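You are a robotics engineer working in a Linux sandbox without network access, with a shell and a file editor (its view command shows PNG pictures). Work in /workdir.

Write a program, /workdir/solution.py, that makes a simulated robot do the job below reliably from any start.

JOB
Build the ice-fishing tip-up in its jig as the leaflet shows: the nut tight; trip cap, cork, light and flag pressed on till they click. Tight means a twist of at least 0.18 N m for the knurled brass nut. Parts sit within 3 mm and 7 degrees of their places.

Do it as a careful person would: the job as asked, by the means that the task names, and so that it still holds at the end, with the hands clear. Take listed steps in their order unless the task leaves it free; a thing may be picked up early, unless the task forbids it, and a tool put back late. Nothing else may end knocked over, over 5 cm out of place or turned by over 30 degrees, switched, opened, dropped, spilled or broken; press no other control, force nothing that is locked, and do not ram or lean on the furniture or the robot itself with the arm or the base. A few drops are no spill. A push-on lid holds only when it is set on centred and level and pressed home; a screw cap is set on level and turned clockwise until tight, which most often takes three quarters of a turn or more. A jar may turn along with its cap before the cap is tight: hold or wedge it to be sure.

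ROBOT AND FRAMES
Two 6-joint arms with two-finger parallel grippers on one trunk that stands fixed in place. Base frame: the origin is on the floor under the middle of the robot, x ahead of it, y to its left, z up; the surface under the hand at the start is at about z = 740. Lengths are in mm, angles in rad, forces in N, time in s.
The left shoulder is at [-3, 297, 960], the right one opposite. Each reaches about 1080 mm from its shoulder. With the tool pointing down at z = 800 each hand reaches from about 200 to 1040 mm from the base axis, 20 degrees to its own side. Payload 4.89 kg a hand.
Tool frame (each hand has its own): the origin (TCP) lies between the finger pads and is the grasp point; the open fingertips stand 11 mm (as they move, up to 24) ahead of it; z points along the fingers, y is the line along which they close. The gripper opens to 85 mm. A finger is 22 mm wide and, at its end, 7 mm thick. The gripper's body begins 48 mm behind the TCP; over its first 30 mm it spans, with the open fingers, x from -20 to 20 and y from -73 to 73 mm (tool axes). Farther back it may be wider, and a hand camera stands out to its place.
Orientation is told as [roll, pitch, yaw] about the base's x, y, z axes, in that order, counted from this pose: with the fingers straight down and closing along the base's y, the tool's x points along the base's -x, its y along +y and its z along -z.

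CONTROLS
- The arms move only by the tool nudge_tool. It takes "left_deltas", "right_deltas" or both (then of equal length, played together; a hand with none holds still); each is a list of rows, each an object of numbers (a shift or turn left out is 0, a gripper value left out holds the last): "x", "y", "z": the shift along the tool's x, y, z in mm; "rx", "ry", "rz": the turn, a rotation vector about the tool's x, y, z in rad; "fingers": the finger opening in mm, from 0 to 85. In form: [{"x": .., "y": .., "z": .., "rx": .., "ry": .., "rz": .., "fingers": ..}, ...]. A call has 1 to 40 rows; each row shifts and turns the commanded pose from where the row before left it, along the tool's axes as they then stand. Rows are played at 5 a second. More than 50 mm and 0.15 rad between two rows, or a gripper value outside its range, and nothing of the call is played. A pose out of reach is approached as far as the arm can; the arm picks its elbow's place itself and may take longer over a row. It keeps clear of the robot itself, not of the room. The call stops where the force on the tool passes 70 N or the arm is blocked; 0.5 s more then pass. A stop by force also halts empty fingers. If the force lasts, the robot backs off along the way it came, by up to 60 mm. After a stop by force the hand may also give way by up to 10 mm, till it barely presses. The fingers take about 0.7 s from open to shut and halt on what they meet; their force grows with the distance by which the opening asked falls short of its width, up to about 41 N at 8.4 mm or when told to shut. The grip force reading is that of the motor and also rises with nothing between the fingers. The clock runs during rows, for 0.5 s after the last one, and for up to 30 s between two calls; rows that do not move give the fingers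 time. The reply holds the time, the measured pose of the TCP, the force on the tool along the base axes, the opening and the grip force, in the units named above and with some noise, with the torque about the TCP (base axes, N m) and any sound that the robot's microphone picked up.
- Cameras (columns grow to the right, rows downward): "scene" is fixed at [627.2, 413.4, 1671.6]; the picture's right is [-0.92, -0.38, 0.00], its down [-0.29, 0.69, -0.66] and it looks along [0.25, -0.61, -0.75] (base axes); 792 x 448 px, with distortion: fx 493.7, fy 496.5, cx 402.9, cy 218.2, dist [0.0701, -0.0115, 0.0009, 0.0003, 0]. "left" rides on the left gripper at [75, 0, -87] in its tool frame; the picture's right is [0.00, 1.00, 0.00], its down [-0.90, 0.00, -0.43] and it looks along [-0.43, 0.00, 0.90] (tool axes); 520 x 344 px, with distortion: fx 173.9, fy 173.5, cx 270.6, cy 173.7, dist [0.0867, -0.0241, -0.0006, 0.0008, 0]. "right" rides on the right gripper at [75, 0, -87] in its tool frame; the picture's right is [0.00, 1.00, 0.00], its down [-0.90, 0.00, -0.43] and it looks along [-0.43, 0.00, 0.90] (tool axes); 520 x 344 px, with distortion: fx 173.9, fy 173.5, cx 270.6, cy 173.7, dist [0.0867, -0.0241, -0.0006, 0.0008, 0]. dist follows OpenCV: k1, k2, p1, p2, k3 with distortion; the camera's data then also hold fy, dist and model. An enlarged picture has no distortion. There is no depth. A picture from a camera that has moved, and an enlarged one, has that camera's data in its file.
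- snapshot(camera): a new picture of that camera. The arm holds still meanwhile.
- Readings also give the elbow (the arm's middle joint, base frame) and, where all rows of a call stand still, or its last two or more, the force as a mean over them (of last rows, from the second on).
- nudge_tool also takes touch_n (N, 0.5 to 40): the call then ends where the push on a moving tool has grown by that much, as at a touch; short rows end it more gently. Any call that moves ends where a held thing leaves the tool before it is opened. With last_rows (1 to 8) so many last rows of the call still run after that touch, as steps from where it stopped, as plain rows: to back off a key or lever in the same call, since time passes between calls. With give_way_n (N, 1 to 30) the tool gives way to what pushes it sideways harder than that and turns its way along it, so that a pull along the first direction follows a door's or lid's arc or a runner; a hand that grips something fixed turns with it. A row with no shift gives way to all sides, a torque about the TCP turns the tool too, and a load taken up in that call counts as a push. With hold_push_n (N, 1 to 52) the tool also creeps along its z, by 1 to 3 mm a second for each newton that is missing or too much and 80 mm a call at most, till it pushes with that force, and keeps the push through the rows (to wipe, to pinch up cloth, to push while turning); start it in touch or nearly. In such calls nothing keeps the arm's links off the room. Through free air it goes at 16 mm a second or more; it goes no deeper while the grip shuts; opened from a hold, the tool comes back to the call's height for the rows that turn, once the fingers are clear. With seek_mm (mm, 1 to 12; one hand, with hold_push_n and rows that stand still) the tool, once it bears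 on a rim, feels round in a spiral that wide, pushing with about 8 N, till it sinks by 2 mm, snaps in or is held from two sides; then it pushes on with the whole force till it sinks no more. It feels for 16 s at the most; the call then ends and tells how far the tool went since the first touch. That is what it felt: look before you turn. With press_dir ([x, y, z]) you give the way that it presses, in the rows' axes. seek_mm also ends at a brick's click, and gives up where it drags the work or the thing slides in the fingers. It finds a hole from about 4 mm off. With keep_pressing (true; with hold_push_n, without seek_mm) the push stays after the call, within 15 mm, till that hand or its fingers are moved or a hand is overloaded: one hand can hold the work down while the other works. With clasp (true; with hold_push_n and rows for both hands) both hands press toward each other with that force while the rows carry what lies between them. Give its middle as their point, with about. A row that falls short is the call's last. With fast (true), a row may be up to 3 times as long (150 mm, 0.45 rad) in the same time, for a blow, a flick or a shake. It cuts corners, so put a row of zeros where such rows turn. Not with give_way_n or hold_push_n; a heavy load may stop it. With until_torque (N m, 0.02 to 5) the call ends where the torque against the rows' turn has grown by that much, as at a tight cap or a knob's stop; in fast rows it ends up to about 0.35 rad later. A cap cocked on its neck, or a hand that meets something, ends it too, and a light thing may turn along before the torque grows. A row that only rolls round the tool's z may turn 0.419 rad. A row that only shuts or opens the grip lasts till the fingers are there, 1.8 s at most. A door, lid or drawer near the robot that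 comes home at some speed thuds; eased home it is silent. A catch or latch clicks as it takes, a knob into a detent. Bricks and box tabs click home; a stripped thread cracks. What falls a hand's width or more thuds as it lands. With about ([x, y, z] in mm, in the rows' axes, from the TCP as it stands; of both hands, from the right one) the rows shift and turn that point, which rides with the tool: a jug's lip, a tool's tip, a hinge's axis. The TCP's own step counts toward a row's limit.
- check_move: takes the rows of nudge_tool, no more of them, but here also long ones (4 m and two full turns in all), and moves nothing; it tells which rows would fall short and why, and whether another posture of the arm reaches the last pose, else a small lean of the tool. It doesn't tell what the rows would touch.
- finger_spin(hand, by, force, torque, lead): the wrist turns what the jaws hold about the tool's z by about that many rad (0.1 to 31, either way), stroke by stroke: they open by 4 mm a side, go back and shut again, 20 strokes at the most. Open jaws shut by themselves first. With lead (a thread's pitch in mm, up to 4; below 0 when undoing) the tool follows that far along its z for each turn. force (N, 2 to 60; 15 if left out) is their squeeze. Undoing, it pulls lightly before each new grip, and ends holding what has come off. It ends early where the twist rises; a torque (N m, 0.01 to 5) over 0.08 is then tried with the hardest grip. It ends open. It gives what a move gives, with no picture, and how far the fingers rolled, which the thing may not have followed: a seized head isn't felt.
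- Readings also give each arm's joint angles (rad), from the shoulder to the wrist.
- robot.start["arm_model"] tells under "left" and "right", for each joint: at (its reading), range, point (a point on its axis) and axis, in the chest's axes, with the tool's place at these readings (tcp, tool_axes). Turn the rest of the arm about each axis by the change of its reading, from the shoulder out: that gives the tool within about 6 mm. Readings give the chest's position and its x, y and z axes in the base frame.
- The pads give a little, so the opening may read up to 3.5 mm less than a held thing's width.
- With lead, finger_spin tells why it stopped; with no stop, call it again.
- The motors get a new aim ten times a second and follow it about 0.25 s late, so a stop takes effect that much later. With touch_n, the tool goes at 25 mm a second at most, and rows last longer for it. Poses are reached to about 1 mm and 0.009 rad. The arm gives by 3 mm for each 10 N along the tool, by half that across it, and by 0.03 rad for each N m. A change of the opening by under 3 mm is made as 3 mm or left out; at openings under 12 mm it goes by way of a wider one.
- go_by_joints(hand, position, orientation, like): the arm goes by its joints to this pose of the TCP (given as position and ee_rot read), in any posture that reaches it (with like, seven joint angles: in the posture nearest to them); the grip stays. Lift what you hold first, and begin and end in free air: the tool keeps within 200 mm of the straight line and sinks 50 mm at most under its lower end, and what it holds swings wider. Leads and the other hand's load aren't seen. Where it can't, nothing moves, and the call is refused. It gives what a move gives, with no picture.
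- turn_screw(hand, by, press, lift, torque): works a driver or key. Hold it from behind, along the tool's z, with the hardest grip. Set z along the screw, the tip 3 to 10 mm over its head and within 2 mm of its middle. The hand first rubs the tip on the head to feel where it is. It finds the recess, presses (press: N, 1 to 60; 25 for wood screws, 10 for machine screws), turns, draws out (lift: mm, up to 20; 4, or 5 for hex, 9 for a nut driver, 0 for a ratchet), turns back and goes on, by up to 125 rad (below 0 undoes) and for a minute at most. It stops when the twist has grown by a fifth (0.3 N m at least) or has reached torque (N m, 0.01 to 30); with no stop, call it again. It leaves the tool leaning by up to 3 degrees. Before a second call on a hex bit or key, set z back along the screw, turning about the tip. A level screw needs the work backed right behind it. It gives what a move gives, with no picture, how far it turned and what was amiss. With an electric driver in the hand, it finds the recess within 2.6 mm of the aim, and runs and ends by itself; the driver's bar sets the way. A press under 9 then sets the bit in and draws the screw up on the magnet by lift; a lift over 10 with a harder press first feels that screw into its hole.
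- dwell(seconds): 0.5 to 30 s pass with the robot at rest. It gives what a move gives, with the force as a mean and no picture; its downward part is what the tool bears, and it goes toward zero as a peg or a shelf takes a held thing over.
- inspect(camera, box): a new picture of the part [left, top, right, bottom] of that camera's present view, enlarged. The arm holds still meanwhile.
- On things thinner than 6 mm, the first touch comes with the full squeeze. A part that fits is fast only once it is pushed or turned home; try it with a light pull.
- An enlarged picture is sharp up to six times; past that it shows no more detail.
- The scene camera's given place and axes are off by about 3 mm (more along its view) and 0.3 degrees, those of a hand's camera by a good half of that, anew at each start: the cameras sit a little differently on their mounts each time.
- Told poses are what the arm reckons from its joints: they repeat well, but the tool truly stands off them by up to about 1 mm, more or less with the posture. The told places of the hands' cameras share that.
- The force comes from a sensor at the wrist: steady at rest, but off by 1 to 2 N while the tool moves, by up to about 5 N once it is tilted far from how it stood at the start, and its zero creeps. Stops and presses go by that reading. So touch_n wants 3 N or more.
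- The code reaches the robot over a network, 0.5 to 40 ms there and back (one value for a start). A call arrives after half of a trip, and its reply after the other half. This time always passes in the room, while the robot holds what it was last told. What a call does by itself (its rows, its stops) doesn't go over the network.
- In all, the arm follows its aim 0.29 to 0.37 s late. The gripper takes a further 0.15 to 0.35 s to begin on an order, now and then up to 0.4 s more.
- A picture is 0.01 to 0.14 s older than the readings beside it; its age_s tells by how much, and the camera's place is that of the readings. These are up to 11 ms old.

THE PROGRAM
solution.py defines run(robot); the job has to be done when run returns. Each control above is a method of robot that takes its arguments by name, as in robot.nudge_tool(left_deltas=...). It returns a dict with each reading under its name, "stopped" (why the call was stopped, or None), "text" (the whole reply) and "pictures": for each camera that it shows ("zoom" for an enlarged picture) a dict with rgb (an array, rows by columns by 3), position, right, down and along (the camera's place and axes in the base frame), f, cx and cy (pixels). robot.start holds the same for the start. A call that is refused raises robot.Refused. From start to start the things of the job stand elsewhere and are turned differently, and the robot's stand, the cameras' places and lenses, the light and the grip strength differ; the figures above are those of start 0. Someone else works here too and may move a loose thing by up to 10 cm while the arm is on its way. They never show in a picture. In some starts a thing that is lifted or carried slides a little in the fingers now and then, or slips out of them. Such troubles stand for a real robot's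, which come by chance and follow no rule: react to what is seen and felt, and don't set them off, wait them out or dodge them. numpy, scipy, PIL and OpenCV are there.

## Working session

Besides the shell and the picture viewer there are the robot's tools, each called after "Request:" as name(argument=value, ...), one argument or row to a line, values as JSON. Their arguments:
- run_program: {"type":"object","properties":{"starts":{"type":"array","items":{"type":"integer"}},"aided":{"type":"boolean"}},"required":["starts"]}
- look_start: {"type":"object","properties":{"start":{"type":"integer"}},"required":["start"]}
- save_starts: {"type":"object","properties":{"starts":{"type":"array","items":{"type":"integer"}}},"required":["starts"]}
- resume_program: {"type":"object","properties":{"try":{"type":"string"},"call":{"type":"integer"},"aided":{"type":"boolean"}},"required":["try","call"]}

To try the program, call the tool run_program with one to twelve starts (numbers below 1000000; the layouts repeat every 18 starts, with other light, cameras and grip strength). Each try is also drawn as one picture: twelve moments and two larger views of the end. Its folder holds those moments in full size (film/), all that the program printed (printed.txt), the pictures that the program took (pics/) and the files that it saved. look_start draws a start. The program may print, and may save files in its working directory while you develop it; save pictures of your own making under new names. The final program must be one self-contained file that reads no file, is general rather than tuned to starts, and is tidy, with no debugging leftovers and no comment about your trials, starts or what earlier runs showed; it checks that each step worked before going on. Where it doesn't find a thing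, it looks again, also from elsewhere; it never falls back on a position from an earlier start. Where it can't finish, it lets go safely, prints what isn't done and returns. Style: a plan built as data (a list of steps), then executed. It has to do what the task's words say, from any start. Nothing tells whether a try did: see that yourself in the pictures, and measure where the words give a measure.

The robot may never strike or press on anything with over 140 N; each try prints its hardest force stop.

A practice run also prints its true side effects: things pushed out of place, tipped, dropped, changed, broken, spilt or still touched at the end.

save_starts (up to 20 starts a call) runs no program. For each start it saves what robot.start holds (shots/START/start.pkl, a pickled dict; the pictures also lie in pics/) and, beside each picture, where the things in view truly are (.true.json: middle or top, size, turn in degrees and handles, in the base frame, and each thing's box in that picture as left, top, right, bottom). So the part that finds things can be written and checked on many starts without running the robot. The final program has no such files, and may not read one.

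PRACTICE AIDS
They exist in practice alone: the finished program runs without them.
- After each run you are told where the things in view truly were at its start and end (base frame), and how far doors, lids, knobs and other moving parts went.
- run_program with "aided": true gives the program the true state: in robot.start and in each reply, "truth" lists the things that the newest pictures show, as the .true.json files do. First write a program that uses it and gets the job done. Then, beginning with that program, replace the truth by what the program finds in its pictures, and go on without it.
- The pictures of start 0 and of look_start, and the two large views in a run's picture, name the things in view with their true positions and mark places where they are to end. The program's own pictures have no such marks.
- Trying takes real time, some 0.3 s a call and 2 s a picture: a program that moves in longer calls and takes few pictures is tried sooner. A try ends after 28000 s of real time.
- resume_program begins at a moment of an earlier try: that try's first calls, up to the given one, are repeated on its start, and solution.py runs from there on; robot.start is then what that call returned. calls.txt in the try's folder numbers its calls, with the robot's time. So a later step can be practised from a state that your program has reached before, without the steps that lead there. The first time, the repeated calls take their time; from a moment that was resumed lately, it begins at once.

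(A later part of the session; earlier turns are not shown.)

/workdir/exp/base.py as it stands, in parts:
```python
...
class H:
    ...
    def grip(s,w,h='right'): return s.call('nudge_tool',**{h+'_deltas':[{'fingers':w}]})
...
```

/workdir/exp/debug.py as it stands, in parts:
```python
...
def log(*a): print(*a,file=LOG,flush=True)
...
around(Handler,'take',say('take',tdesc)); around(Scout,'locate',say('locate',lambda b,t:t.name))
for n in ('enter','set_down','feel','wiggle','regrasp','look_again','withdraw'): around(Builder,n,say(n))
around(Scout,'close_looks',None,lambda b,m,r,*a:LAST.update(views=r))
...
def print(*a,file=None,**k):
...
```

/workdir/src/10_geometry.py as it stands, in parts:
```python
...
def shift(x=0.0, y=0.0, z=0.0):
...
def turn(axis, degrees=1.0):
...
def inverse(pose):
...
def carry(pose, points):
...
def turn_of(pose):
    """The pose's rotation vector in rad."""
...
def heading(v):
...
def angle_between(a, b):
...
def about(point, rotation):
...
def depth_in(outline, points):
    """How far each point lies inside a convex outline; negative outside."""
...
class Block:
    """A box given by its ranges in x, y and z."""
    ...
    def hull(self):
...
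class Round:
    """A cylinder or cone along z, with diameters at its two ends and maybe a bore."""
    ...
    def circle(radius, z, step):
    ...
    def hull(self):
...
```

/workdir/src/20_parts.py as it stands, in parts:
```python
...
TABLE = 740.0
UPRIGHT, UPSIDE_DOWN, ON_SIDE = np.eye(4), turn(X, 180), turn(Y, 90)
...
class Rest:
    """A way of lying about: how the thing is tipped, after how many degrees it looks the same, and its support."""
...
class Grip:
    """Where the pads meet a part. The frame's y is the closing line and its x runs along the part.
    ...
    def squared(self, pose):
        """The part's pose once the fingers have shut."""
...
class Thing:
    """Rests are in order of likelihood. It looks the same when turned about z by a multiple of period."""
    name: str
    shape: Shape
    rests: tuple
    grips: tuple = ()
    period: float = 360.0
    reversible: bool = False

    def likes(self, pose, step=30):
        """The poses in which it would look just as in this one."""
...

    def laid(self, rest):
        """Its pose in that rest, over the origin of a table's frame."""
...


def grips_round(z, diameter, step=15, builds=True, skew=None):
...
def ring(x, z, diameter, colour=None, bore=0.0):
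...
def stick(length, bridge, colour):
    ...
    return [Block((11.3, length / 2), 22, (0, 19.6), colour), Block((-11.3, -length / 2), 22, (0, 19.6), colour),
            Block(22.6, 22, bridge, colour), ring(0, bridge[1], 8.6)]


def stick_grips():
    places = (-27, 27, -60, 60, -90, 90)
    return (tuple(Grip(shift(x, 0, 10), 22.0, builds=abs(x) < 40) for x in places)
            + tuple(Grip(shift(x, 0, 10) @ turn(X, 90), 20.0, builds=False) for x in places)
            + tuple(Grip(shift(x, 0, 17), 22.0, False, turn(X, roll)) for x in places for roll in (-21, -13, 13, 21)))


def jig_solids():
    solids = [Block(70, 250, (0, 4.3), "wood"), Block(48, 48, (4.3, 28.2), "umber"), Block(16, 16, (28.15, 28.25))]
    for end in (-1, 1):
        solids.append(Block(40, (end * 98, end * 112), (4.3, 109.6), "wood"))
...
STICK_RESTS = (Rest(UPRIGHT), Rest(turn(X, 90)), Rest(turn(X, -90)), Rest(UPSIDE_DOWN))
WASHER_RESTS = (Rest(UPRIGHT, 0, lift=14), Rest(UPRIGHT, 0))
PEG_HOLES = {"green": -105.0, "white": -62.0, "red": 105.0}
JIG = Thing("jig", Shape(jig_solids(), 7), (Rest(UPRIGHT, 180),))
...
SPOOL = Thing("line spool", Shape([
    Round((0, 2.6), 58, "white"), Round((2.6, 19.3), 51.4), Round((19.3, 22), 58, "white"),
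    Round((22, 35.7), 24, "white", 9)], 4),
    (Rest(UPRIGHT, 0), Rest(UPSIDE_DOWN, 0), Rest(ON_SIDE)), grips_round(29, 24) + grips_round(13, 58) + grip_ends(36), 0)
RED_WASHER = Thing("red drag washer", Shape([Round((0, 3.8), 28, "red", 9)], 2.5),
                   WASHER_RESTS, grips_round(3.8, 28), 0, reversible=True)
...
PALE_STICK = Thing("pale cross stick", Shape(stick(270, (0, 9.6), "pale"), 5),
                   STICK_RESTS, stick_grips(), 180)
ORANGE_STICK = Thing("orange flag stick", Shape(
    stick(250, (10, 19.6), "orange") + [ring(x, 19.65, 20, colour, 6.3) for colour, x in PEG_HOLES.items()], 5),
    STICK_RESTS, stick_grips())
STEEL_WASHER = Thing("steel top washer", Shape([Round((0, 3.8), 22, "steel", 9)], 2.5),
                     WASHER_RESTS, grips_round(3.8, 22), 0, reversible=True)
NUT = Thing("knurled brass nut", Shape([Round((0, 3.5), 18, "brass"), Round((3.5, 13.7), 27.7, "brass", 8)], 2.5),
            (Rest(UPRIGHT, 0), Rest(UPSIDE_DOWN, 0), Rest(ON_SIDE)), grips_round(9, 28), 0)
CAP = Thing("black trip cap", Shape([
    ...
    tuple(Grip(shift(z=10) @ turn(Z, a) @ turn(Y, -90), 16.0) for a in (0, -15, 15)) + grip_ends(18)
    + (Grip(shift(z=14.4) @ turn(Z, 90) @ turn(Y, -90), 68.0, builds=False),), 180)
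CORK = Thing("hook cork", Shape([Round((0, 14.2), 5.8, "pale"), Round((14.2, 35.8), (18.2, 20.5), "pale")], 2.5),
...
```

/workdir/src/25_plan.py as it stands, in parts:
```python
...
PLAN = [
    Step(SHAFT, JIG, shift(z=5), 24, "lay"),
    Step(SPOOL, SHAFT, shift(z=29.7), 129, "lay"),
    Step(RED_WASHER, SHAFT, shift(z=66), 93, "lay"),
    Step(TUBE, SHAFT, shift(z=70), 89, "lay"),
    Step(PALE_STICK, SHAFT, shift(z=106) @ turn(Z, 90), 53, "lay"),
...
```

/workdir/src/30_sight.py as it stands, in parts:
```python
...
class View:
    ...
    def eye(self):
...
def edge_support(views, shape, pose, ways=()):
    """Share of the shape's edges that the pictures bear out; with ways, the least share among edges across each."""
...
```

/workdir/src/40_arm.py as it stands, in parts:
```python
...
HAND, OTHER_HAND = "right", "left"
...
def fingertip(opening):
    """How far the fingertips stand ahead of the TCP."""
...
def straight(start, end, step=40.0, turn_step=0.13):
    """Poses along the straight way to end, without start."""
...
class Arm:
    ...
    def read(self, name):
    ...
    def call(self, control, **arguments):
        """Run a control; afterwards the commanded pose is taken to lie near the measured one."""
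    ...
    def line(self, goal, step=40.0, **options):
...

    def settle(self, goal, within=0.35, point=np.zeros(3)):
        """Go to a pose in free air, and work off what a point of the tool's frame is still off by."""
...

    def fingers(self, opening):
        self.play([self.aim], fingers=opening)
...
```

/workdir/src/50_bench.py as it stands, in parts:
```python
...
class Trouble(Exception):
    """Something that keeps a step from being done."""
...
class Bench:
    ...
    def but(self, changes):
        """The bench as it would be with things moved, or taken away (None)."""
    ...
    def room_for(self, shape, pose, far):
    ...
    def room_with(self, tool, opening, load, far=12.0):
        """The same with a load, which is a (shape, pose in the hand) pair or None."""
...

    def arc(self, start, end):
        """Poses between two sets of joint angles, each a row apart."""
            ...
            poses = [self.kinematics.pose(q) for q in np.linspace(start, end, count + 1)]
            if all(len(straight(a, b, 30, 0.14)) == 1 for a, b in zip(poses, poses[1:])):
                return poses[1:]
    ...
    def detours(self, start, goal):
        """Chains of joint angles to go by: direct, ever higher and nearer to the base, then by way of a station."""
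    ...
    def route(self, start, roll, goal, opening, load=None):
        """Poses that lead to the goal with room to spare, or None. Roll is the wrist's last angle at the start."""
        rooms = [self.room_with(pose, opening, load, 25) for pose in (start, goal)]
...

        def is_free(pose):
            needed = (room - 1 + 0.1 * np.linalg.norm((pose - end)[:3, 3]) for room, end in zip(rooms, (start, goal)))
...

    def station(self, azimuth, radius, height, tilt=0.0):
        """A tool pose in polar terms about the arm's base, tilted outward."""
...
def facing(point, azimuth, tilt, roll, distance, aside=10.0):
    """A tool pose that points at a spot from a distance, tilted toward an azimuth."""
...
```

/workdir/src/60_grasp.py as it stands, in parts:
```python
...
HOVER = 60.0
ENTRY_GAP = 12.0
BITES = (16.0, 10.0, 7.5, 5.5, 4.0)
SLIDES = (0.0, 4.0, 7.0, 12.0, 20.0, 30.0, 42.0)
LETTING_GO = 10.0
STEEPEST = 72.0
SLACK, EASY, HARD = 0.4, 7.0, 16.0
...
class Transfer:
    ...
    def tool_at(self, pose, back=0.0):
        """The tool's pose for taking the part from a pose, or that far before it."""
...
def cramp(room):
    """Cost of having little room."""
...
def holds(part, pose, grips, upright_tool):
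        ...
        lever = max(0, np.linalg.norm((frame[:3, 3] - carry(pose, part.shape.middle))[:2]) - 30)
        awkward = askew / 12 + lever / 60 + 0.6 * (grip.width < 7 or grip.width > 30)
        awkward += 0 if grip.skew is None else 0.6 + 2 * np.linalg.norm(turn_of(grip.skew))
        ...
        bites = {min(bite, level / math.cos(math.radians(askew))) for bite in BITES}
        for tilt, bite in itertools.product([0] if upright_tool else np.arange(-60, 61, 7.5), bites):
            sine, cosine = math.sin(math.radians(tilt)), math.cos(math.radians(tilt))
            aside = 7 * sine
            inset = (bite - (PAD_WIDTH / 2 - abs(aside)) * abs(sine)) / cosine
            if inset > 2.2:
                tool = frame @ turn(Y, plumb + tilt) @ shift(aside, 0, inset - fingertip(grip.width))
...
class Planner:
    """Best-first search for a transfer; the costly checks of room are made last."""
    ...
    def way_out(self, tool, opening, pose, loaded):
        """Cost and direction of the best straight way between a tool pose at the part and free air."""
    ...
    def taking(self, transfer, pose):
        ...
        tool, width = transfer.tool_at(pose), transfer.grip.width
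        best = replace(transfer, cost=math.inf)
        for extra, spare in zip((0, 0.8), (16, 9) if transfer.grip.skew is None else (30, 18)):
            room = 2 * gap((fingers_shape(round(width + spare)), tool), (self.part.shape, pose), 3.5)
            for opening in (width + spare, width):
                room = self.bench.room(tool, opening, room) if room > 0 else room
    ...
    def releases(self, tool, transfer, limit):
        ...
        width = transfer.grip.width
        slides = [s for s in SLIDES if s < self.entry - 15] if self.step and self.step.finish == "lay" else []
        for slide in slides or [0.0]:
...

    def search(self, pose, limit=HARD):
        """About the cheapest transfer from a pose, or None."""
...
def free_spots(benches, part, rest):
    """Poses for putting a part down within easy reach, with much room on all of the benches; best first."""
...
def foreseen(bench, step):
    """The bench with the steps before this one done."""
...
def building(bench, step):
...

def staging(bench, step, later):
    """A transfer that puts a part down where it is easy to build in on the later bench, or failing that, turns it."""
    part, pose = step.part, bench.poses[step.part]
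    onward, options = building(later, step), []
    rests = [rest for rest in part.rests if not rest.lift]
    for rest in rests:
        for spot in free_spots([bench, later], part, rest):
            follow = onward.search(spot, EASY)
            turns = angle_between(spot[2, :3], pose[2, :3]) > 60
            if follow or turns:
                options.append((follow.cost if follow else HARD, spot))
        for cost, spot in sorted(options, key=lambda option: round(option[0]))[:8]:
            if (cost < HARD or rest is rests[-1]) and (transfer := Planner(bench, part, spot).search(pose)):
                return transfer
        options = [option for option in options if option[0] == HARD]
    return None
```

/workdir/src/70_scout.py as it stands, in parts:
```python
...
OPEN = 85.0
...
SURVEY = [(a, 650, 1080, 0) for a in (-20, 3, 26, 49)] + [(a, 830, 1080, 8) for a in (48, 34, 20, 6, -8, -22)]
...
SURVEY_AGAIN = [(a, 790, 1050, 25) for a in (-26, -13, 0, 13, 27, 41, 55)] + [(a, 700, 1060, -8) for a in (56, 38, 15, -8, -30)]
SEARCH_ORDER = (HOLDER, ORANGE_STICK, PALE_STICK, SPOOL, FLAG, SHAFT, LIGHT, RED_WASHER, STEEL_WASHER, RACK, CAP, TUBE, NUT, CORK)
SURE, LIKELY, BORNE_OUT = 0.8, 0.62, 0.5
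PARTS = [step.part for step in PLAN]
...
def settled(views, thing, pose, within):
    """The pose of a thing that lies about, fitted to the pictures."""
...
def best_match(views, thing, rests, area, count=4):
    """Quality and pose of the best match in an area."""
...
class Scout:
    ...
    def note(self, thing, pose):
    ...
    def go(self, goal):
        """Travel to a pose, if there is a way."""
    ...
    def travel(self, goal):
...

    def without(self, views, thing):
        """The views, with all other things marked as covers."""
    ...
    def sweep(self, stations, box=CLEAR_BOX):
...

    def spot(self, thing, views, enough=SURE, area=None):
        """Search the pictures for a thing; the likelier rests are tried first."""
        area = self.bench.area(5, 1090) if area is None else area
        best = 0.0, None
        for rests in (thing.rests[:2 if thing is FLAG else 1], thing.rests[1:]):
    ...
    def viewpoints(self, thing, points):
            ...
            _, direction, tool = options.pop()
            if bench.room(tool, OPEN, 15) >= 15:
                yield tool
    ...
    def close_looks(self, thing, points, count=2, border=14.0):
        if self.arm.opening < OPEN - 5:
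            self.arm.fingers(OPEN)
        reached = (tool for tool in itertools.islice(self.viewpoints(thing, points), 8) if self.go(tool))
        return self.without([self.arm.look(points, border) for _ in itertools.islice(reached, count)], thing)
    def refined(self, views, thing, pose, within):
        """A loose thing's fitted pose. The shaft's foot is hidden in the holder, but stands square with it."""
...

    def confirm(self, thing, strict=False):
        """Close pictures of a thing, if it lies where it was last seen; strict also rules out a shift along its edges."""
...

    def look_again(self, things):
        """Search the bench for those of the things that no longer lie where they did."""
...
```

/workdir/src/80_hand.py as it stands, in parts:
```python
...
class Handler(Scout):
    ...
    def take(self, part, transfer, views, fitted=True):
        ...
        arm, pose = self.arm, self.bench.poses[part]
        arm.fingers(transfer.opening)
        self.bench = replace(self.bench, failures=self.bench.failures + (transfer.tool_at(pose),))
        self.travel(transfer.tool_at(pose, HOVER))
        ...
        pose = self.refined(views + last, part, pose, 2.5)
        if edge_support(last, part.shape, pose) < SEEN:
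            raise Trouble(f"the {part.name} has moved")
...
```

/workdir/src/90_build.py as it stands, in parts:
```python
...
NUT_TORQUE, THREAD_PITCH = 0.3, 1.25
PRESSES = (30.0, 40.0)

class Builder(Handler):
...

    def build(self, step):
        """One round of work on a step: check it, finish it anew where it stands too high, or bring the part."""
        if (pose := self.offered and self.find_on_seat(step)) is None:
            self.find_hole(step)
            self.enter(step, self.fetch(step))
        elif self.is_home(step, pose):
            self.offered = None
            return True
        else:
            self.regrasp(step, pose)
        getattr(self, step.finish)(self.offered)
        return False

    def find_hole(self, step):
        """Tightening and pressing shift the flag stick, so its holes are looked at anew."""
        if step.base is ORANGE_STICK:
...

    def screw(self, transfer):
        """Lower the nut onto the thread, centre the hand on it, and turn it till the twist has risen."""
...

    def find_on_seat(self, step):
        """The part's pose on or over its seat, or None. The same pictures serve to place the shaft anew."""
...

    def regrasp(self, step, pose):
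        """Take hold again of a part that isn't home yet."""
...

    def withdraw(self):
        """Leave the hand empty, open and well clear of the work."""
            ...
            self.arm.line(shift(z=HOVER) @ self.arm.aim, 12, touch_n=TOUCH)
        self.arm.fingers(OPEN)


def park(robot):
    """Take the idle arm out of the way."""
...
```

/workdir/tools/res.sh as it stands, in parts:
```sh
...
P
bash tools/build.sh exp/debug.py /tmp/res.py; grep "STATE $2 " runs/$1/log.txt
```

```bash
cd /workdir && python - <<'E'
def sub(f,a,b,n=1):
    s=open(f).read(); assert a in s,(f,a); open(f,'w').write(s.replace(a,b,n))
f='src/50_bench.py'
sub(f,'def arc(self, start, end):','def arc(self, start, end, step):')
sub(f,'straight(a, b, 30, 0.14)','straight(a, b, step, step / 215)')
s=open(f).read(); a=s.index('        def is_free(pose):'); b=s.index('    def station(self')
s=s[:a]+'''        def is_free(pose, share):
            needed = min(22, *(room - 1 + 0.1 * np.linalg.norm((pose - end)[:3, 3]) for room, end in zip(rooms, (start, goal))))
            return self.room_with(pose, opening, load, 25) >= min(needed, share * needed)

        for share, step, count in ((1, 30, 40), (0.6, 20, 50), (0.3, 12, None)):
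            for vias in itertools.islice(self.detours(start, goal), count):
                if all(via is not None for via in vias):
                    chain = [first, *vias, last]
                    poses = [pose for a, b in zip(chain, chain[1:]) for pose in self.arc(a, b, step)][:-1]
                    if all(is_free(pose, share) for pose in poses):
                        return poses + [goal]
        return None

'''+s[b:]
s=s.replace('"""Poses that lead to the goal with room to spare, or None. Roll is the wrist\'s last angle at the start."""','''"""Poses that lead to the goal, or None; tight ways are a last resort and are gone slowly.

        Roll is the wrist's last angle at the start.
        """''')
open(f,'w').write(s)
# grips that turn a fallen nut; squared parts must have room
sub('src/20_parts.py','Rest(ON_SIDE)), grips_round(9, 28), 0)','Rest(ON_SIDE)),\n            grips_round(9, 28) + grips_round(4.5, 28, builds=False) + grips_round(12.7, 28, builds=False), 0)')
sub('src/60_grasp.py','''        best = replace(transfer, cost=math.inf)
''','''        best = replace(transfer, cost=math.inf)
        if transfer.grip.skew is not None and self.bench.room_for(self.part.shape, transfer.grip.squared(pose) @ np.eye(4), 1) < -1:
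            return best
'''.replace(' @ np.eye(4)',''))
E
cat > tools/tfall.py <<'E'
_a=__import__('sys').argv[1:]; __name__='x'; exec(open('/workdir/tools/tplan.py').read())
rng=np.random.default_rng(int(_a[0]))
for st in PLAN:
    t=st.part
    if _a[2:] and not any(w in t.name for w in _a[2:]): continue
    for ri,rest in enumerate(t.rests):
        if rest.lift: continue
        res=[]; t0=time.time()
        for n in range(int(_a[1])):
            B=foreseen(bench_of(int(rng.integers(18))),st)
            while True:
                c=B.poses[JIG][:3,3]+np.r_[rng.uniform(-250,250,2),0]; P=shift(c[0],c[1],TABLE)@turn(Z,rng.uniform(0,360))@t.laid(rest)
                if depth_in(B.mat,c[None])[0]>40 and np.hypot(*(c-B.kinematics.base)[:2])<960 and B.but({t:None}).room_for(t.shape,P,10)>=8: break
            B=B.but({t:P}); r='X'
            for m in range(4):
                if building(B,st).search(B.poses[t],EASY+2*m): r=str(m); break
                tr=staging(B,st,B) if m<3 else None
                if tr: B=B.but({t:tr.goal}); continue
                if building(B,st).search(B.poses[t]): r='h%d'%m
                else: r='X%d@%.0f'%(m,np.hypot(*(c-B.kinematics.base)[:2]))
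                break
            res.append(r)
        print(t.name.split()[-1],ri,' '.join(res),'%.0fs'%(time.time()-t0),flush=True)
E
export OMP_NUM_THREADS=1 OPENBLAS_NUM_THREADS=1; (timeout 560 python tools/tfall.py 0 5 shaft spool washer tube stick > /tmp/a.txt & timeout 560 python tools/tfall.py 0 5 nut cap cork light signal > /tmp/b.txt; wait); cat /tmp/a.txt /tmp/b.txt
```

```text
shaft 1 0 1 0 0 0 2s
spool 0 0 0 0 0 0 11s
spool 1 1 1 1 1 1 40s
spool 2 0 1 1 1 0 27s
washer 1 0 X0@928 0 0 0 0s
tube 0 0 0 0 0 0 9s
tube 1 0 1 0 0 0 23s
stick 0 0 0 0 0 0 1s
stick 1 X3@850 X3@788 X3@738 X3@675 X3@681 22s
stick 2 X3@710 X3@703 X3@675 X3@732 X3@630 20s
stick 3 X0@634 X0@951 X0@637 X0@706 X0@644 7s
stick 0 0 1 0 0 0 2s
stick 1 X0@713 X0@780 X0@802 X0@609 X0@938 8s
stick 2 X0@691 X0@727 X0@625 X0@766 X0@672 8s
stick 3 X0@642 X0@608 X0@646 X0@732 X0@628 9s
washer 1 X0@702 X0@769 0 0 0 1s
nut 0 0 X0@950 1 0 X0@898 43s
nut 1 X0@924 X3@760 X3@737 X3@618 X3@838 37s
nut 2 X0@783 1 X0@943 X0@704 X0@774 14s
cap 0 0 0 0 0 0 2s
cap 1 X0@890 X0@738 X0@914 X0@906 X0@696 6s
cap 2 1 X0@868 X0@770 X0@869 X0@727 7s
cork 0 1 0 0 0 X0@915 29s
cork 1 X0@922 X0@897 X0@870 X0@683 X0@859 51s
light 0 1 1 0 1 1 9s
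flag 0 0 0 0 0 1 7s
flag 1 1 0 0 0 0 7s
```

```bash
cd /workdir && python - <<'E'
def sub(f,a,b,n=1):
    s=open(f).read(); assert a in s,(f,a); open(f,'w').write(s.replace(a,b,n))
f='src/20_parts.py'
sub(f,'''    """Rests are in order of likelihood. It looks the same when turned about z by a multiple of period."""''','''    """Rests are in order of likelihood. It looks the same when turned about z by a multiple of period.

    Let go in one of its leanings, it tips over onto its next side.
    """''')
sub(f,'''    reversible: bool = False
''','''    reversible: bool = False
    leanings: tuple = ()
''')
s=open(f).read(); a=s.index('def stick_grips'); b=s.index('def jig_solids')
s=s[:a]+'''def stick_grips():
    """Grips for building, for a far reach at a slant, and shallow ones for turning a stick over."""
    places = (-27, 27, -60, 60, -90, 90)
    return (tuple(Grip(shift(x, 0, 10), 22.0, builds=abs(x) < 40) for x in places)
            + tuple(Grip(shift(x, 0, 17), 22.0, False, turn(X, roll)) for x in places for roll in (-21, -13, 13, 21))
            + tuple(Grip(shift(x, 0, 3), 22.0, builds=False) for x in places)
            + tuple(Grip(shift(x, y, 10) @ turn(X, 90), 20.0, builds=False) for x in places for y in (-8, 8)))


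'''+s[b:]
open(f,'w').write(s)
sub(f,'WASHER_RESTS = ','STICK_LEANINGS = tuple(Rest(turn(X, roll)) for roll in (-36, 36, -124, 124))\nWASHER_RESTS = ')
sub(f,'STICK_RESTS, stick_grips(), 180)','STICK_RESTS, stick_grips(), 180, leanings=STICK_LEANINGS)')
sub(f,'STICK_RESTS, stick_grips())','STICK_RESTS, stick_grips(), leanings=STICK_LEANINGS)')
sub(f,'''    + (Grip(shift(z=14.4) @ turn(Z, 90) @ turn(Y, -90), 68.0, builds=False),), 180)''','''    + (Grip(shift(z=14.4) @ turn(Z, 90) @ turn(Y, -90), 68.0),
       Grip(shift(z=4) @ turn(Z, 90) @ turn(Y, -90), 16.0, builds=False)), 180)''')
f='src/60_grasp.py'
sub(f,'BITES = (16.0, 10.0, 7.5, 5.5, 4.0)','BITES = (16.0, 11.0, 7.5, 5.5, 4.0)')
sub(f,'''SLIDES = (0.0, 4.0, 7.0, 12.0, 20.0, 30.0, 42.0)
''','''SLIDES = {slide: 0.09 * slide for slide in (0.0, 4.0, 7.0, 12.0, 20.0, 30.0, 42.0)}
DROPS = {0.0: 0.0, 2.0: 2.5, 4.0: 4.0}
''')
sub(f,'''        for tilt, bite in itertools.product([0] if upright_tool else np.arange(-60, 61, 7.5), bites):
            sine, cosine = math.sin(math.radians(tilt)), math.cos(math.radians(tilt))
            aside = 7 * sine
''','''        for tilt, bite, corner in itertools.product([0] if upright_tool else np.arange(-60, 61, 7.5), bites, (7, 0)):
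            sine, cosine = math.sin(math.radians(tilt)), math.cos(math.radians(tilt))
            aside = corner * sine
''')
sub(f,'            if inset > 2.2:','            if inset > 2.2 and (corner or abs(tilt) > 35):')
sub(f,'0.6 * (grip.width < 7 or grip.width > 30)','0.6 * (grip.width < 7 or grip.width > 30) + 1.5 * (grip.width > 60)')
s=open(f).read(); a=s.index('        slides = [s for s in SLIDES'); b=s.index('    def search(self')
s=s[:a]+'''        slides = DROPS if self.step is None else SLIDES if self.step.finish == "lay" else {0.0: 0.0}
        for slide, extra in slides.items():
            if extra >= limit or slide > max(0, self.entry - 15):
                return
            room = self.bench.room(shift(z=slide) @ tool, width + LETTING_GO, 7)
            for height in np.linspace(slide, self.entry + ENTRY_GAP, 4):
                if extra + cramp(room) < limit:
                    room = self.bench.room(shift(z=height) @ tool, width, room)
            if extra + cramp(room) < limit:
                way, leave = self.way_out(shift(z=slide) @ tool, width + LETTING_GO, tool @ transfer.held, loaded=False)
                cost = extra + max(way, cramp(room))
                limit = min(limit, cost)
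                yield cost, slide, leave

'''+s[b:]
a=s.index('def staging(')
s=s[:a]+'''def staging(bench, step, later):
    """A transfer that puts a part down where it is easy to build in on the later bench, or at least rights it a bit."""
    part, pose = step.part, bench.poses[step.part]
    onward, righting = building(later, step), []

    def leans(pose):
        return angle_between(pose[:3, 2], Z)

    def first_transfer(options):
        transfers = (Planner(bench, part, spot).search(pose) for _, spot in sorted(options, key=lambda option: option[0]))
        return next(filter(None, transfers), None)

    for rest in part.rests + part.leanings:
        if rest.lift or angle_between(rest.tipped[2, :3], pose[2, :3]) > 135 and not part.reversible:
            continue
        options = []
        for spot in free_spots([bench, later], part, rest):
            if rest in part.rests and (follow := onward.search(spot, EASY)):
                options.append((round(follow.cost), spot))
            elif leans(spot) < leans(pose) - 30:
                righting.append((round(leans(spot) / 30), spot))
        if transfer := first_transfer(options):
            return transfer
    return first_transfer(righting)
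'''
open(f,'w').write(s)
E
sed -i 's/if tr: B=B.but({t:tr.goal}); continue/if tr:\n                    G=tr.goal\n                    if t.leanings and min(angle_between(G[2,:3],r_.tipped[2,:3]) for r_ in t.rests)>10:\n                        r_=min(t.rests,key=lambda r_:angle_between(G[2,:3],r_.tipped[2,:3])); G=shift(*carry(G,t.shape.middle)[:2],TABLE)@turn(Z,heading(G[:3,0]))@t.laid(r_)\n                    B=B.but({t:G}); continue/' tools/tfall.py
export OMP_NUM_THREADS=1 OPENBLAS_NUM_THREADS=1; (timeout 570 python tools/tfall.py 0 4 stick cork > /tmp/a.txt & timeout 570 python tools/tfall.py 0 5 nut cap > /tmp/b.txt; wait); cat /tmp/a.txt /tmp/b.txt
```

```text
stick 0 0 1 0 0 1s
stick 1 1 1 1 1 14s
stick 2 1 1 1 1 14s
stick 3 X0@766 X0@537 X0@710 X0@780 183s
stick 0 0 0 0 0 1s
stick 1 1 1 1 1 17s
stick 2 1 1 1 1 16s
stick 3 X0@843 X0@675 X0@732 X0@630 170s
cork 0 1 1 0 1 12s
cork 1 1 1 1 1 17s
nut 0 0 X0@950 1 0 X0@898 50s
nut 1 X0@924 X1@760 X1@737 2 X1@838 30s
nut 2 X0@783 1 1 1 X0@774 7s
cap 0 0 0 0 0 0 2s
cap 1 1 1 1 X0@906 1 5s
cap 2 0 1 0 1 1 7s
```

```bash
cd /workdir && python - <<'E'
def sub(f,a,b,n=1):
    s=open(f).read(); assert a in s,(f,a); open(f,'w').write(s.replace(a,b,n))
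f='src/20_parts.py'
sub(f,'(-36, 36, -124, 124)','(-36, 36, -126, 126)')
sub(f,'Grip(shift(x, 0, 3), 22.0, builds=False)','Grip(shift(x, 0, 1), 22.0, builds=False)')
f='src/60_grasp.py'
sub(f,'''    def leans(pose):
        return angle_between(pose[:3, 2], Z)
''','''    def wrongness(pose):
        """Degrees from upright, and a share of those by which its top points away from the arm."""
        lean = angle_between(pose[:3, 2], Z)
        away = angle_between(pose[:3, 2] * (1, 1, 0), (bench.kinematics.base - pose[:3, 3]) * (1, 1, 0))
        return lean + 0.2 * away * (15 < lean < 165)
''')
sub(f,'''            elif leans(spot) < leans(pose) - 30:
                righting.append((round(leans(spot) / 30), spot))''','''            elif wrongness(spot) < wrongness(pose) - 10:
                righting.append((round(wrongness(spot) / 10), spot))''')
E
export OMP_NUM_THREADS=1 OPENBLAS_NUM_THREADS=1; (timeout 570 python tools/tfall.py 0 2 stick > /tmp/a.txt & timeout 570 python tools/tfall.py 0 5 nut > /tmp/b.txt; wait); cat /tmp/a.txt /tmp/b.txt
```

```text
stick 0 0 1 1s
stick 1 1 1 9s
stick 2 1 1 12s
stick 3 2 2 17s
stick 0 0 0 1s
stick 1 1 1 11s
stick 2 1 1 12s
stick 3 2 2 20s
nut 0 0 X0@950 1 0 X0@898 53s
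nut 1 X0@924 2 2 2 2 17s
nut 2 2 1 1 1 2 10s
```

```bash
cd /workdir && python - <<'E'
def sub(f,a,b,n=1):
    s=open(f).read(); assert a in s,(f,a); open(f,'w').write(s.replace(a,b,n))
def cut(f,a,b,new):
    s=open(f).read(); i=s.index(a); j=s.index(b,i) if b else len(s); open(f,'w').write(s[:i]+new+s[j:])
# bores that show when a part lies upside down
f='src/20_parts.py'
sub(f,'Round((0, 3.5), 18, "brass")','Round((0, 3.5), 18, "brass", 8)')
sub(f,'Round((0, 2.6), 58, "white")','Round((0, 2.6), 58, "white", 9)')
sub(f,'Block(22.6, 22, bridge, colour), ring(0, bridge[1], 8.6)]','Block(22.6, 22, bridge, colour), ring(0, bridge[0], 8.6), ring(0, bridge[1], 8.6)]')
# settle
cut('src/40_arm.py','    def settle(','    def fingers(self','''    def settle(self, goal, point=np.zeros(3)):
        """Go to a pose in free air, and work off what a point of the tool's frame is still off by."""
        for attempt in range(4):
            error = carry(goal, point) - carry(self.pose, point)
            if np.linalg.norm(turn_of(goal @ inverse(self.pose))) > 0.009 or np.linalg.norm(error) > 3:
                self.line(goal)
            elif np.linalg.norm(error * (1, 1, 0.6)) > 0.45 + 0.1 * attempt:
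                self.line(shift(*0.7 * error) @ self.aim)

''')
f='src/70_scout.py'
sub(f,'''    def without(self''','''    def set_fingers(self, opening):
        """Change the opening, after backing away to where there is room for that."""
        arm = self.arm
        if abs(arm.opening - opening) < 3:
            return
        for distance, direction in itertools.product((0, 30, 60, 100, 150), (Z, -arm.aim[:3, 2])):
            pose = shift(*direction * distance) @ arm.aim
            if all(self.bench.room(pose, width, 6) >= 6 for width in np.linspace(arm.opening, opening, 4)):
                if distance == 0 or self.go(pose):
                    return arm.fingers(opening)
        raise Trouble("there is no room to move the fingers")

    def without(self''')
sub(f,'''        if self.arm.opening < OPEN - 5:
            self.arm.fingers(OPEN)
''','''        self.set_fingers(OPEN)
''')
sub(f,'if bench.room(tool, OPEN, 15) >= 15:','if all(bench.room(tool, opening, 15) >= 15 for opening in (OPEN, 30)):')
sub(f,'''    def spot(self, thing, views, enough=SURE, area=None):
        """Search the pictures for a thing; the likelier rests are tried first."""
        area = self.bench.area(5, 1090) if area is None else area
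''','''    def spot(self, thing, views, enough=SURE):
        """Search the pictures for a thing; the likelier rests are tried first."""
        area = self.bench.area(5, FARTHEST)
''')
sub(f,'SURE, LIKELY, BORNE_OUT =','FARTHEST = 1090.0\nSURE, LIKELY, BORNE_OUT =')
cut(f,'    def confirm(','    def look_again(','''    def confirm(self, thing, guesses):
        """Close pictures of a thing, if they bear out one of some poses at the same place; it is then noted there."""
        self.note(thing, guesses[0])
        views = self.close_looks(thing, carry(guesses[0], thing.shape.cloud))
        fits = []
        for guess in guesses:
            pose = self.refined(views, thing, guess, 5)
            level = [axis for axis in pose[:3, :3].T if abs(axis[2]) < 0.8]
            fits.append((edge_support(views, thing.shape, pose), edge_support(views, thing.shape, pose, level), pose))
        overall, least, pose = max(fits, key=lambda fit: fit[0] + fit[1])
        found = overall >= BORNE_OUT and least >= (0.45 if len(guesses) == 1 else 0.3)
        self.note(thing, pose if found else None)
        return views if found else None

    def search(self, thing, views):
        """Search the pictures for a thing in any rest, and look closely at the likely places."""
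        area = self.bench.area(5, FARTHEST)
        matches = [best_match(self.without(views, thing), thing, [rest], area) for rest in thing.rests]
        poses = [pose for score, pose in sorted(matches, key=lambda match: -match[0]) if score > LIKELY - 0.1]
        while poses:
            middle = carry(poses[0], thing.shape.middle)
            near = [np.linalg.norm(carry(pose, thing.shape.middle) - middle) < 30 for pose in poses]
            guesses = [pose for pose in itertools.compress(poses, near)]
            if close := self.confirm(thing, guesses + [about(middle, turn(Z, 180)) @ pose for pose in guesses]):
                return close
            poses = [pose for pose, is_near in zip(poses, near) if not is_near]
        return None

    def locate(self, thing):
        """Close pictures of a loose thing. If it isn't where it was, search round there and then everywhere."""
        views = []
        if (last := self.bench.poses.get(thing)) is not None:
            if close := self.confirm(thing, [last]):
                return close
            around = carry(last, thing.shape.middle) * (1, 1, 0) + Round.circle(130 + thing.shape.radius / 2, TABLE, 40)[0]
            views = self.close_looks(thing, around, 3, 0)
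            if close := self.search(thing, views):
                return close
        for stations in (SURVEY, SURVEY_AGAIN):
            views += self.sweep(stations)
            if close := self.search(thing, views):
                return close
        raise Trouble(f"the {thing.name} isn't found")

''')
sub(f,'guesses = [pose for pose in itertools.compress(poses, near)]','guesses = list(itertools.compress(poses, near))')
f='src/80_hand.py'
sub(f,'''        arm.fingers(transfer.opening)
        self.bench = replace''','''        self.set_fingers(transfer.opening)
        self.bench = replace''')
sub(f,'''        if edge_support(last, part.shape, pose) < SEEN:''','''        if edge_support(last, part.shape, settled(last, part, pose, 2.5)) < SEEN:''')
f='src/90_build.py'
sub(f,'PRESSES = (30.0, 40.0)','PRESSES = (14.0, 22.0, 32.0)')
cut(f,'    def build(self','    def find_hole(','''    def build(self, step):
        """One round of work on a step: bring the part, or check it and mend what is amiss."""
        finish, mend = {"lay": (self.lay, self.lay_anew), "screw": (self.screw, self.screw_anew),
                        "press": (self.press, self.press_on_top)}[step.finish]
        if (pose := self.offered and self.find_on_seat(step)) is None:
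            self.find_hole(step)
            self.enter(step, self.fetch(step))
            finish(self.offered)
        elif not self.is_home(step, pose):
            mend(step, self.offered, pose[2, 3] - self.offered.goal[2, 3])
        else:
            self.offered = None
        return self.offered is None

''')
cut(f,'    def screw(self','    def find_on_seat(','''    def hover_over(self, transfer, height, opening):
        """Go to where the hand left the part, and give the transfer that takes it from there."""
        transfer = replace(transfer, come=transfer.leave, opening=opening)
        self.set_fingers(opening)
        self.travel(transfer.tool_at(shift(z=height) @ transfer.goal, HOVER))
        return transfer

    def lay_anew(self, step, transfer, height):
        transfer = self.hover_over(transfer, height, transfer.grip.width + LETTING_GO)
        self.note(step.part, shift(z=height) @ transfer.goal)
        self.grasp(step.part, transfer, fitted=False)
        self.lay(transfer)

    def screw(self, transfer):
        """Lower the nut onto the thread, let go of it and tighten it."""
        self.lower(transfer.goal, 0, 4)
        height = self.height(transfer.goal)
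        self.arm.fingers(transfer.grip.width + 8)
        self.note(self.hold.part, transfer.goal)
        self.hold = None
        self.tighten(transfer, height)

    def screw_anew(self, step, transfer, height):
        """Go on turning the nut; one that went tight too high up is first turned back."""
        self.hover_over(transfer, height, transfer.grip.width + LETTING_GO)
        self.arm.line(transfer.tool_at(shift(z=height) @ transfer.goal), 6, touch_n=TOUCH)
        if self.fastened:
            self.arm.call("finger_spin", hand=HAND, by=-4, force=40, torque=2 * NUT_TORQUE, lead=-THREAD_PITCH)
        self.tighten(transfer, height)

    def tighten(self, transfer, height):
        """With the hand centred on the shaft, turn the nut till the twist has risen."""
        arm = self.arm
        for _ in range(5):
            arm.settle(transfer.tool_at(shift(z=max(height, 0.5)) @ transfer.goal))
            arm.call("finger_spin", hand=HAND, by=20, force=20, torque=NUT_TORQUE, lead=THREAD_PITCH)
            self.fastened = "rose to the torque" in arm.reading["text"]
            if self.fastened:
                break
            height -= 18 * THREAD_PITCH / (2 * math.pi)
        arm.line(shift(z=HOVER) @ arm.aim, 12, touch_n=2 * TOUCH)

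    def has_clicked(self):
        return "snap" in self.arm.heard or "click" in self.arm.heard

    def press(self, transfer):
        """Press the part down ever harder till it clicks, unless it slides in the fingers."""
        goal = transfer.goal
        for force in PRESSES:
            if not self.has_clicked() and self.height(goal) > -4:
                self.lower(goal, self.height(goal) - 8 - force, force)
        self.fastened = self.has_clicked()
        self.let_go(goal, transfer.leave)

    def press_on_top(self, step, transfer, height):
        """Press on the part's top with the shut fingertips, harder than any of the catches needs."""
        arm, others = self.arm, self.bench.but({step.part: None})
        top = carry(transfer.goal, Z * (step.part.shape.hull[:, 2].max() + height))
        azimuth = heading(top - others.kinematics.base)
        tools = [facing(top, azimuth, tilt, roll, fingertip(0), 0) for tilt in (0, 10, 20, 30) for roll in (0, 90, -90)]
        self.set_fingers(0)
        if not any(others.room(tool, 0) > 3 and self.go(shift(z=15) @ tool) for tool in tools):
            raise Trouble(f"the top of the {step.part.name} is out of reach")
        above = arm.aim
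        arm.line(shift(z=-20) @ above, 2, touch_n=TOUCH)
        self.fastened = bool(arm.line(shift(z=-39) @ arm.aim, 1, touch_n=40)) or self.has_clicked()
        arm.line(shift(z=20) @ above, 12)

''')
cut(f,'    def regrasp(','    def withdraw(','')
sub(f,'''        self.arm.fingers(OPEN)


def park''','''        self.set_fingers(OPEN)


def park''')
sub('exp/debug.py',"'regrasp',","'lay_anew','screw_anew','press_on_top','search',")
E
cat > tools/sum.sh <<'E'
#!/bin/bash
# one-line summaries of a run's tries
for d in /workdir/runs/$1_start*; do f=$d/log.txt
echo "$(basename $d): $(grep -c '^> take' $f) takes, feel $(grep -c '> feel' $f) wig $(grep -c '> wiggle' $f) anew $(grep -cE '> (lay_anew|screw_anew|press_on_top)' $f) notseat $(grep -c 'NOT FOUND' $f) thud $(grep -c thud $f) snaps $(grep snap $f | grep -oE "touch_n': [0-9]+" | cut -d' ' -f2 | xargs) $(grep -oE '\[[0-9]+s\]' $f | tail -1)"; done
E
bash tools/build.sh exp/debug.py
```

```text
(no output)
```

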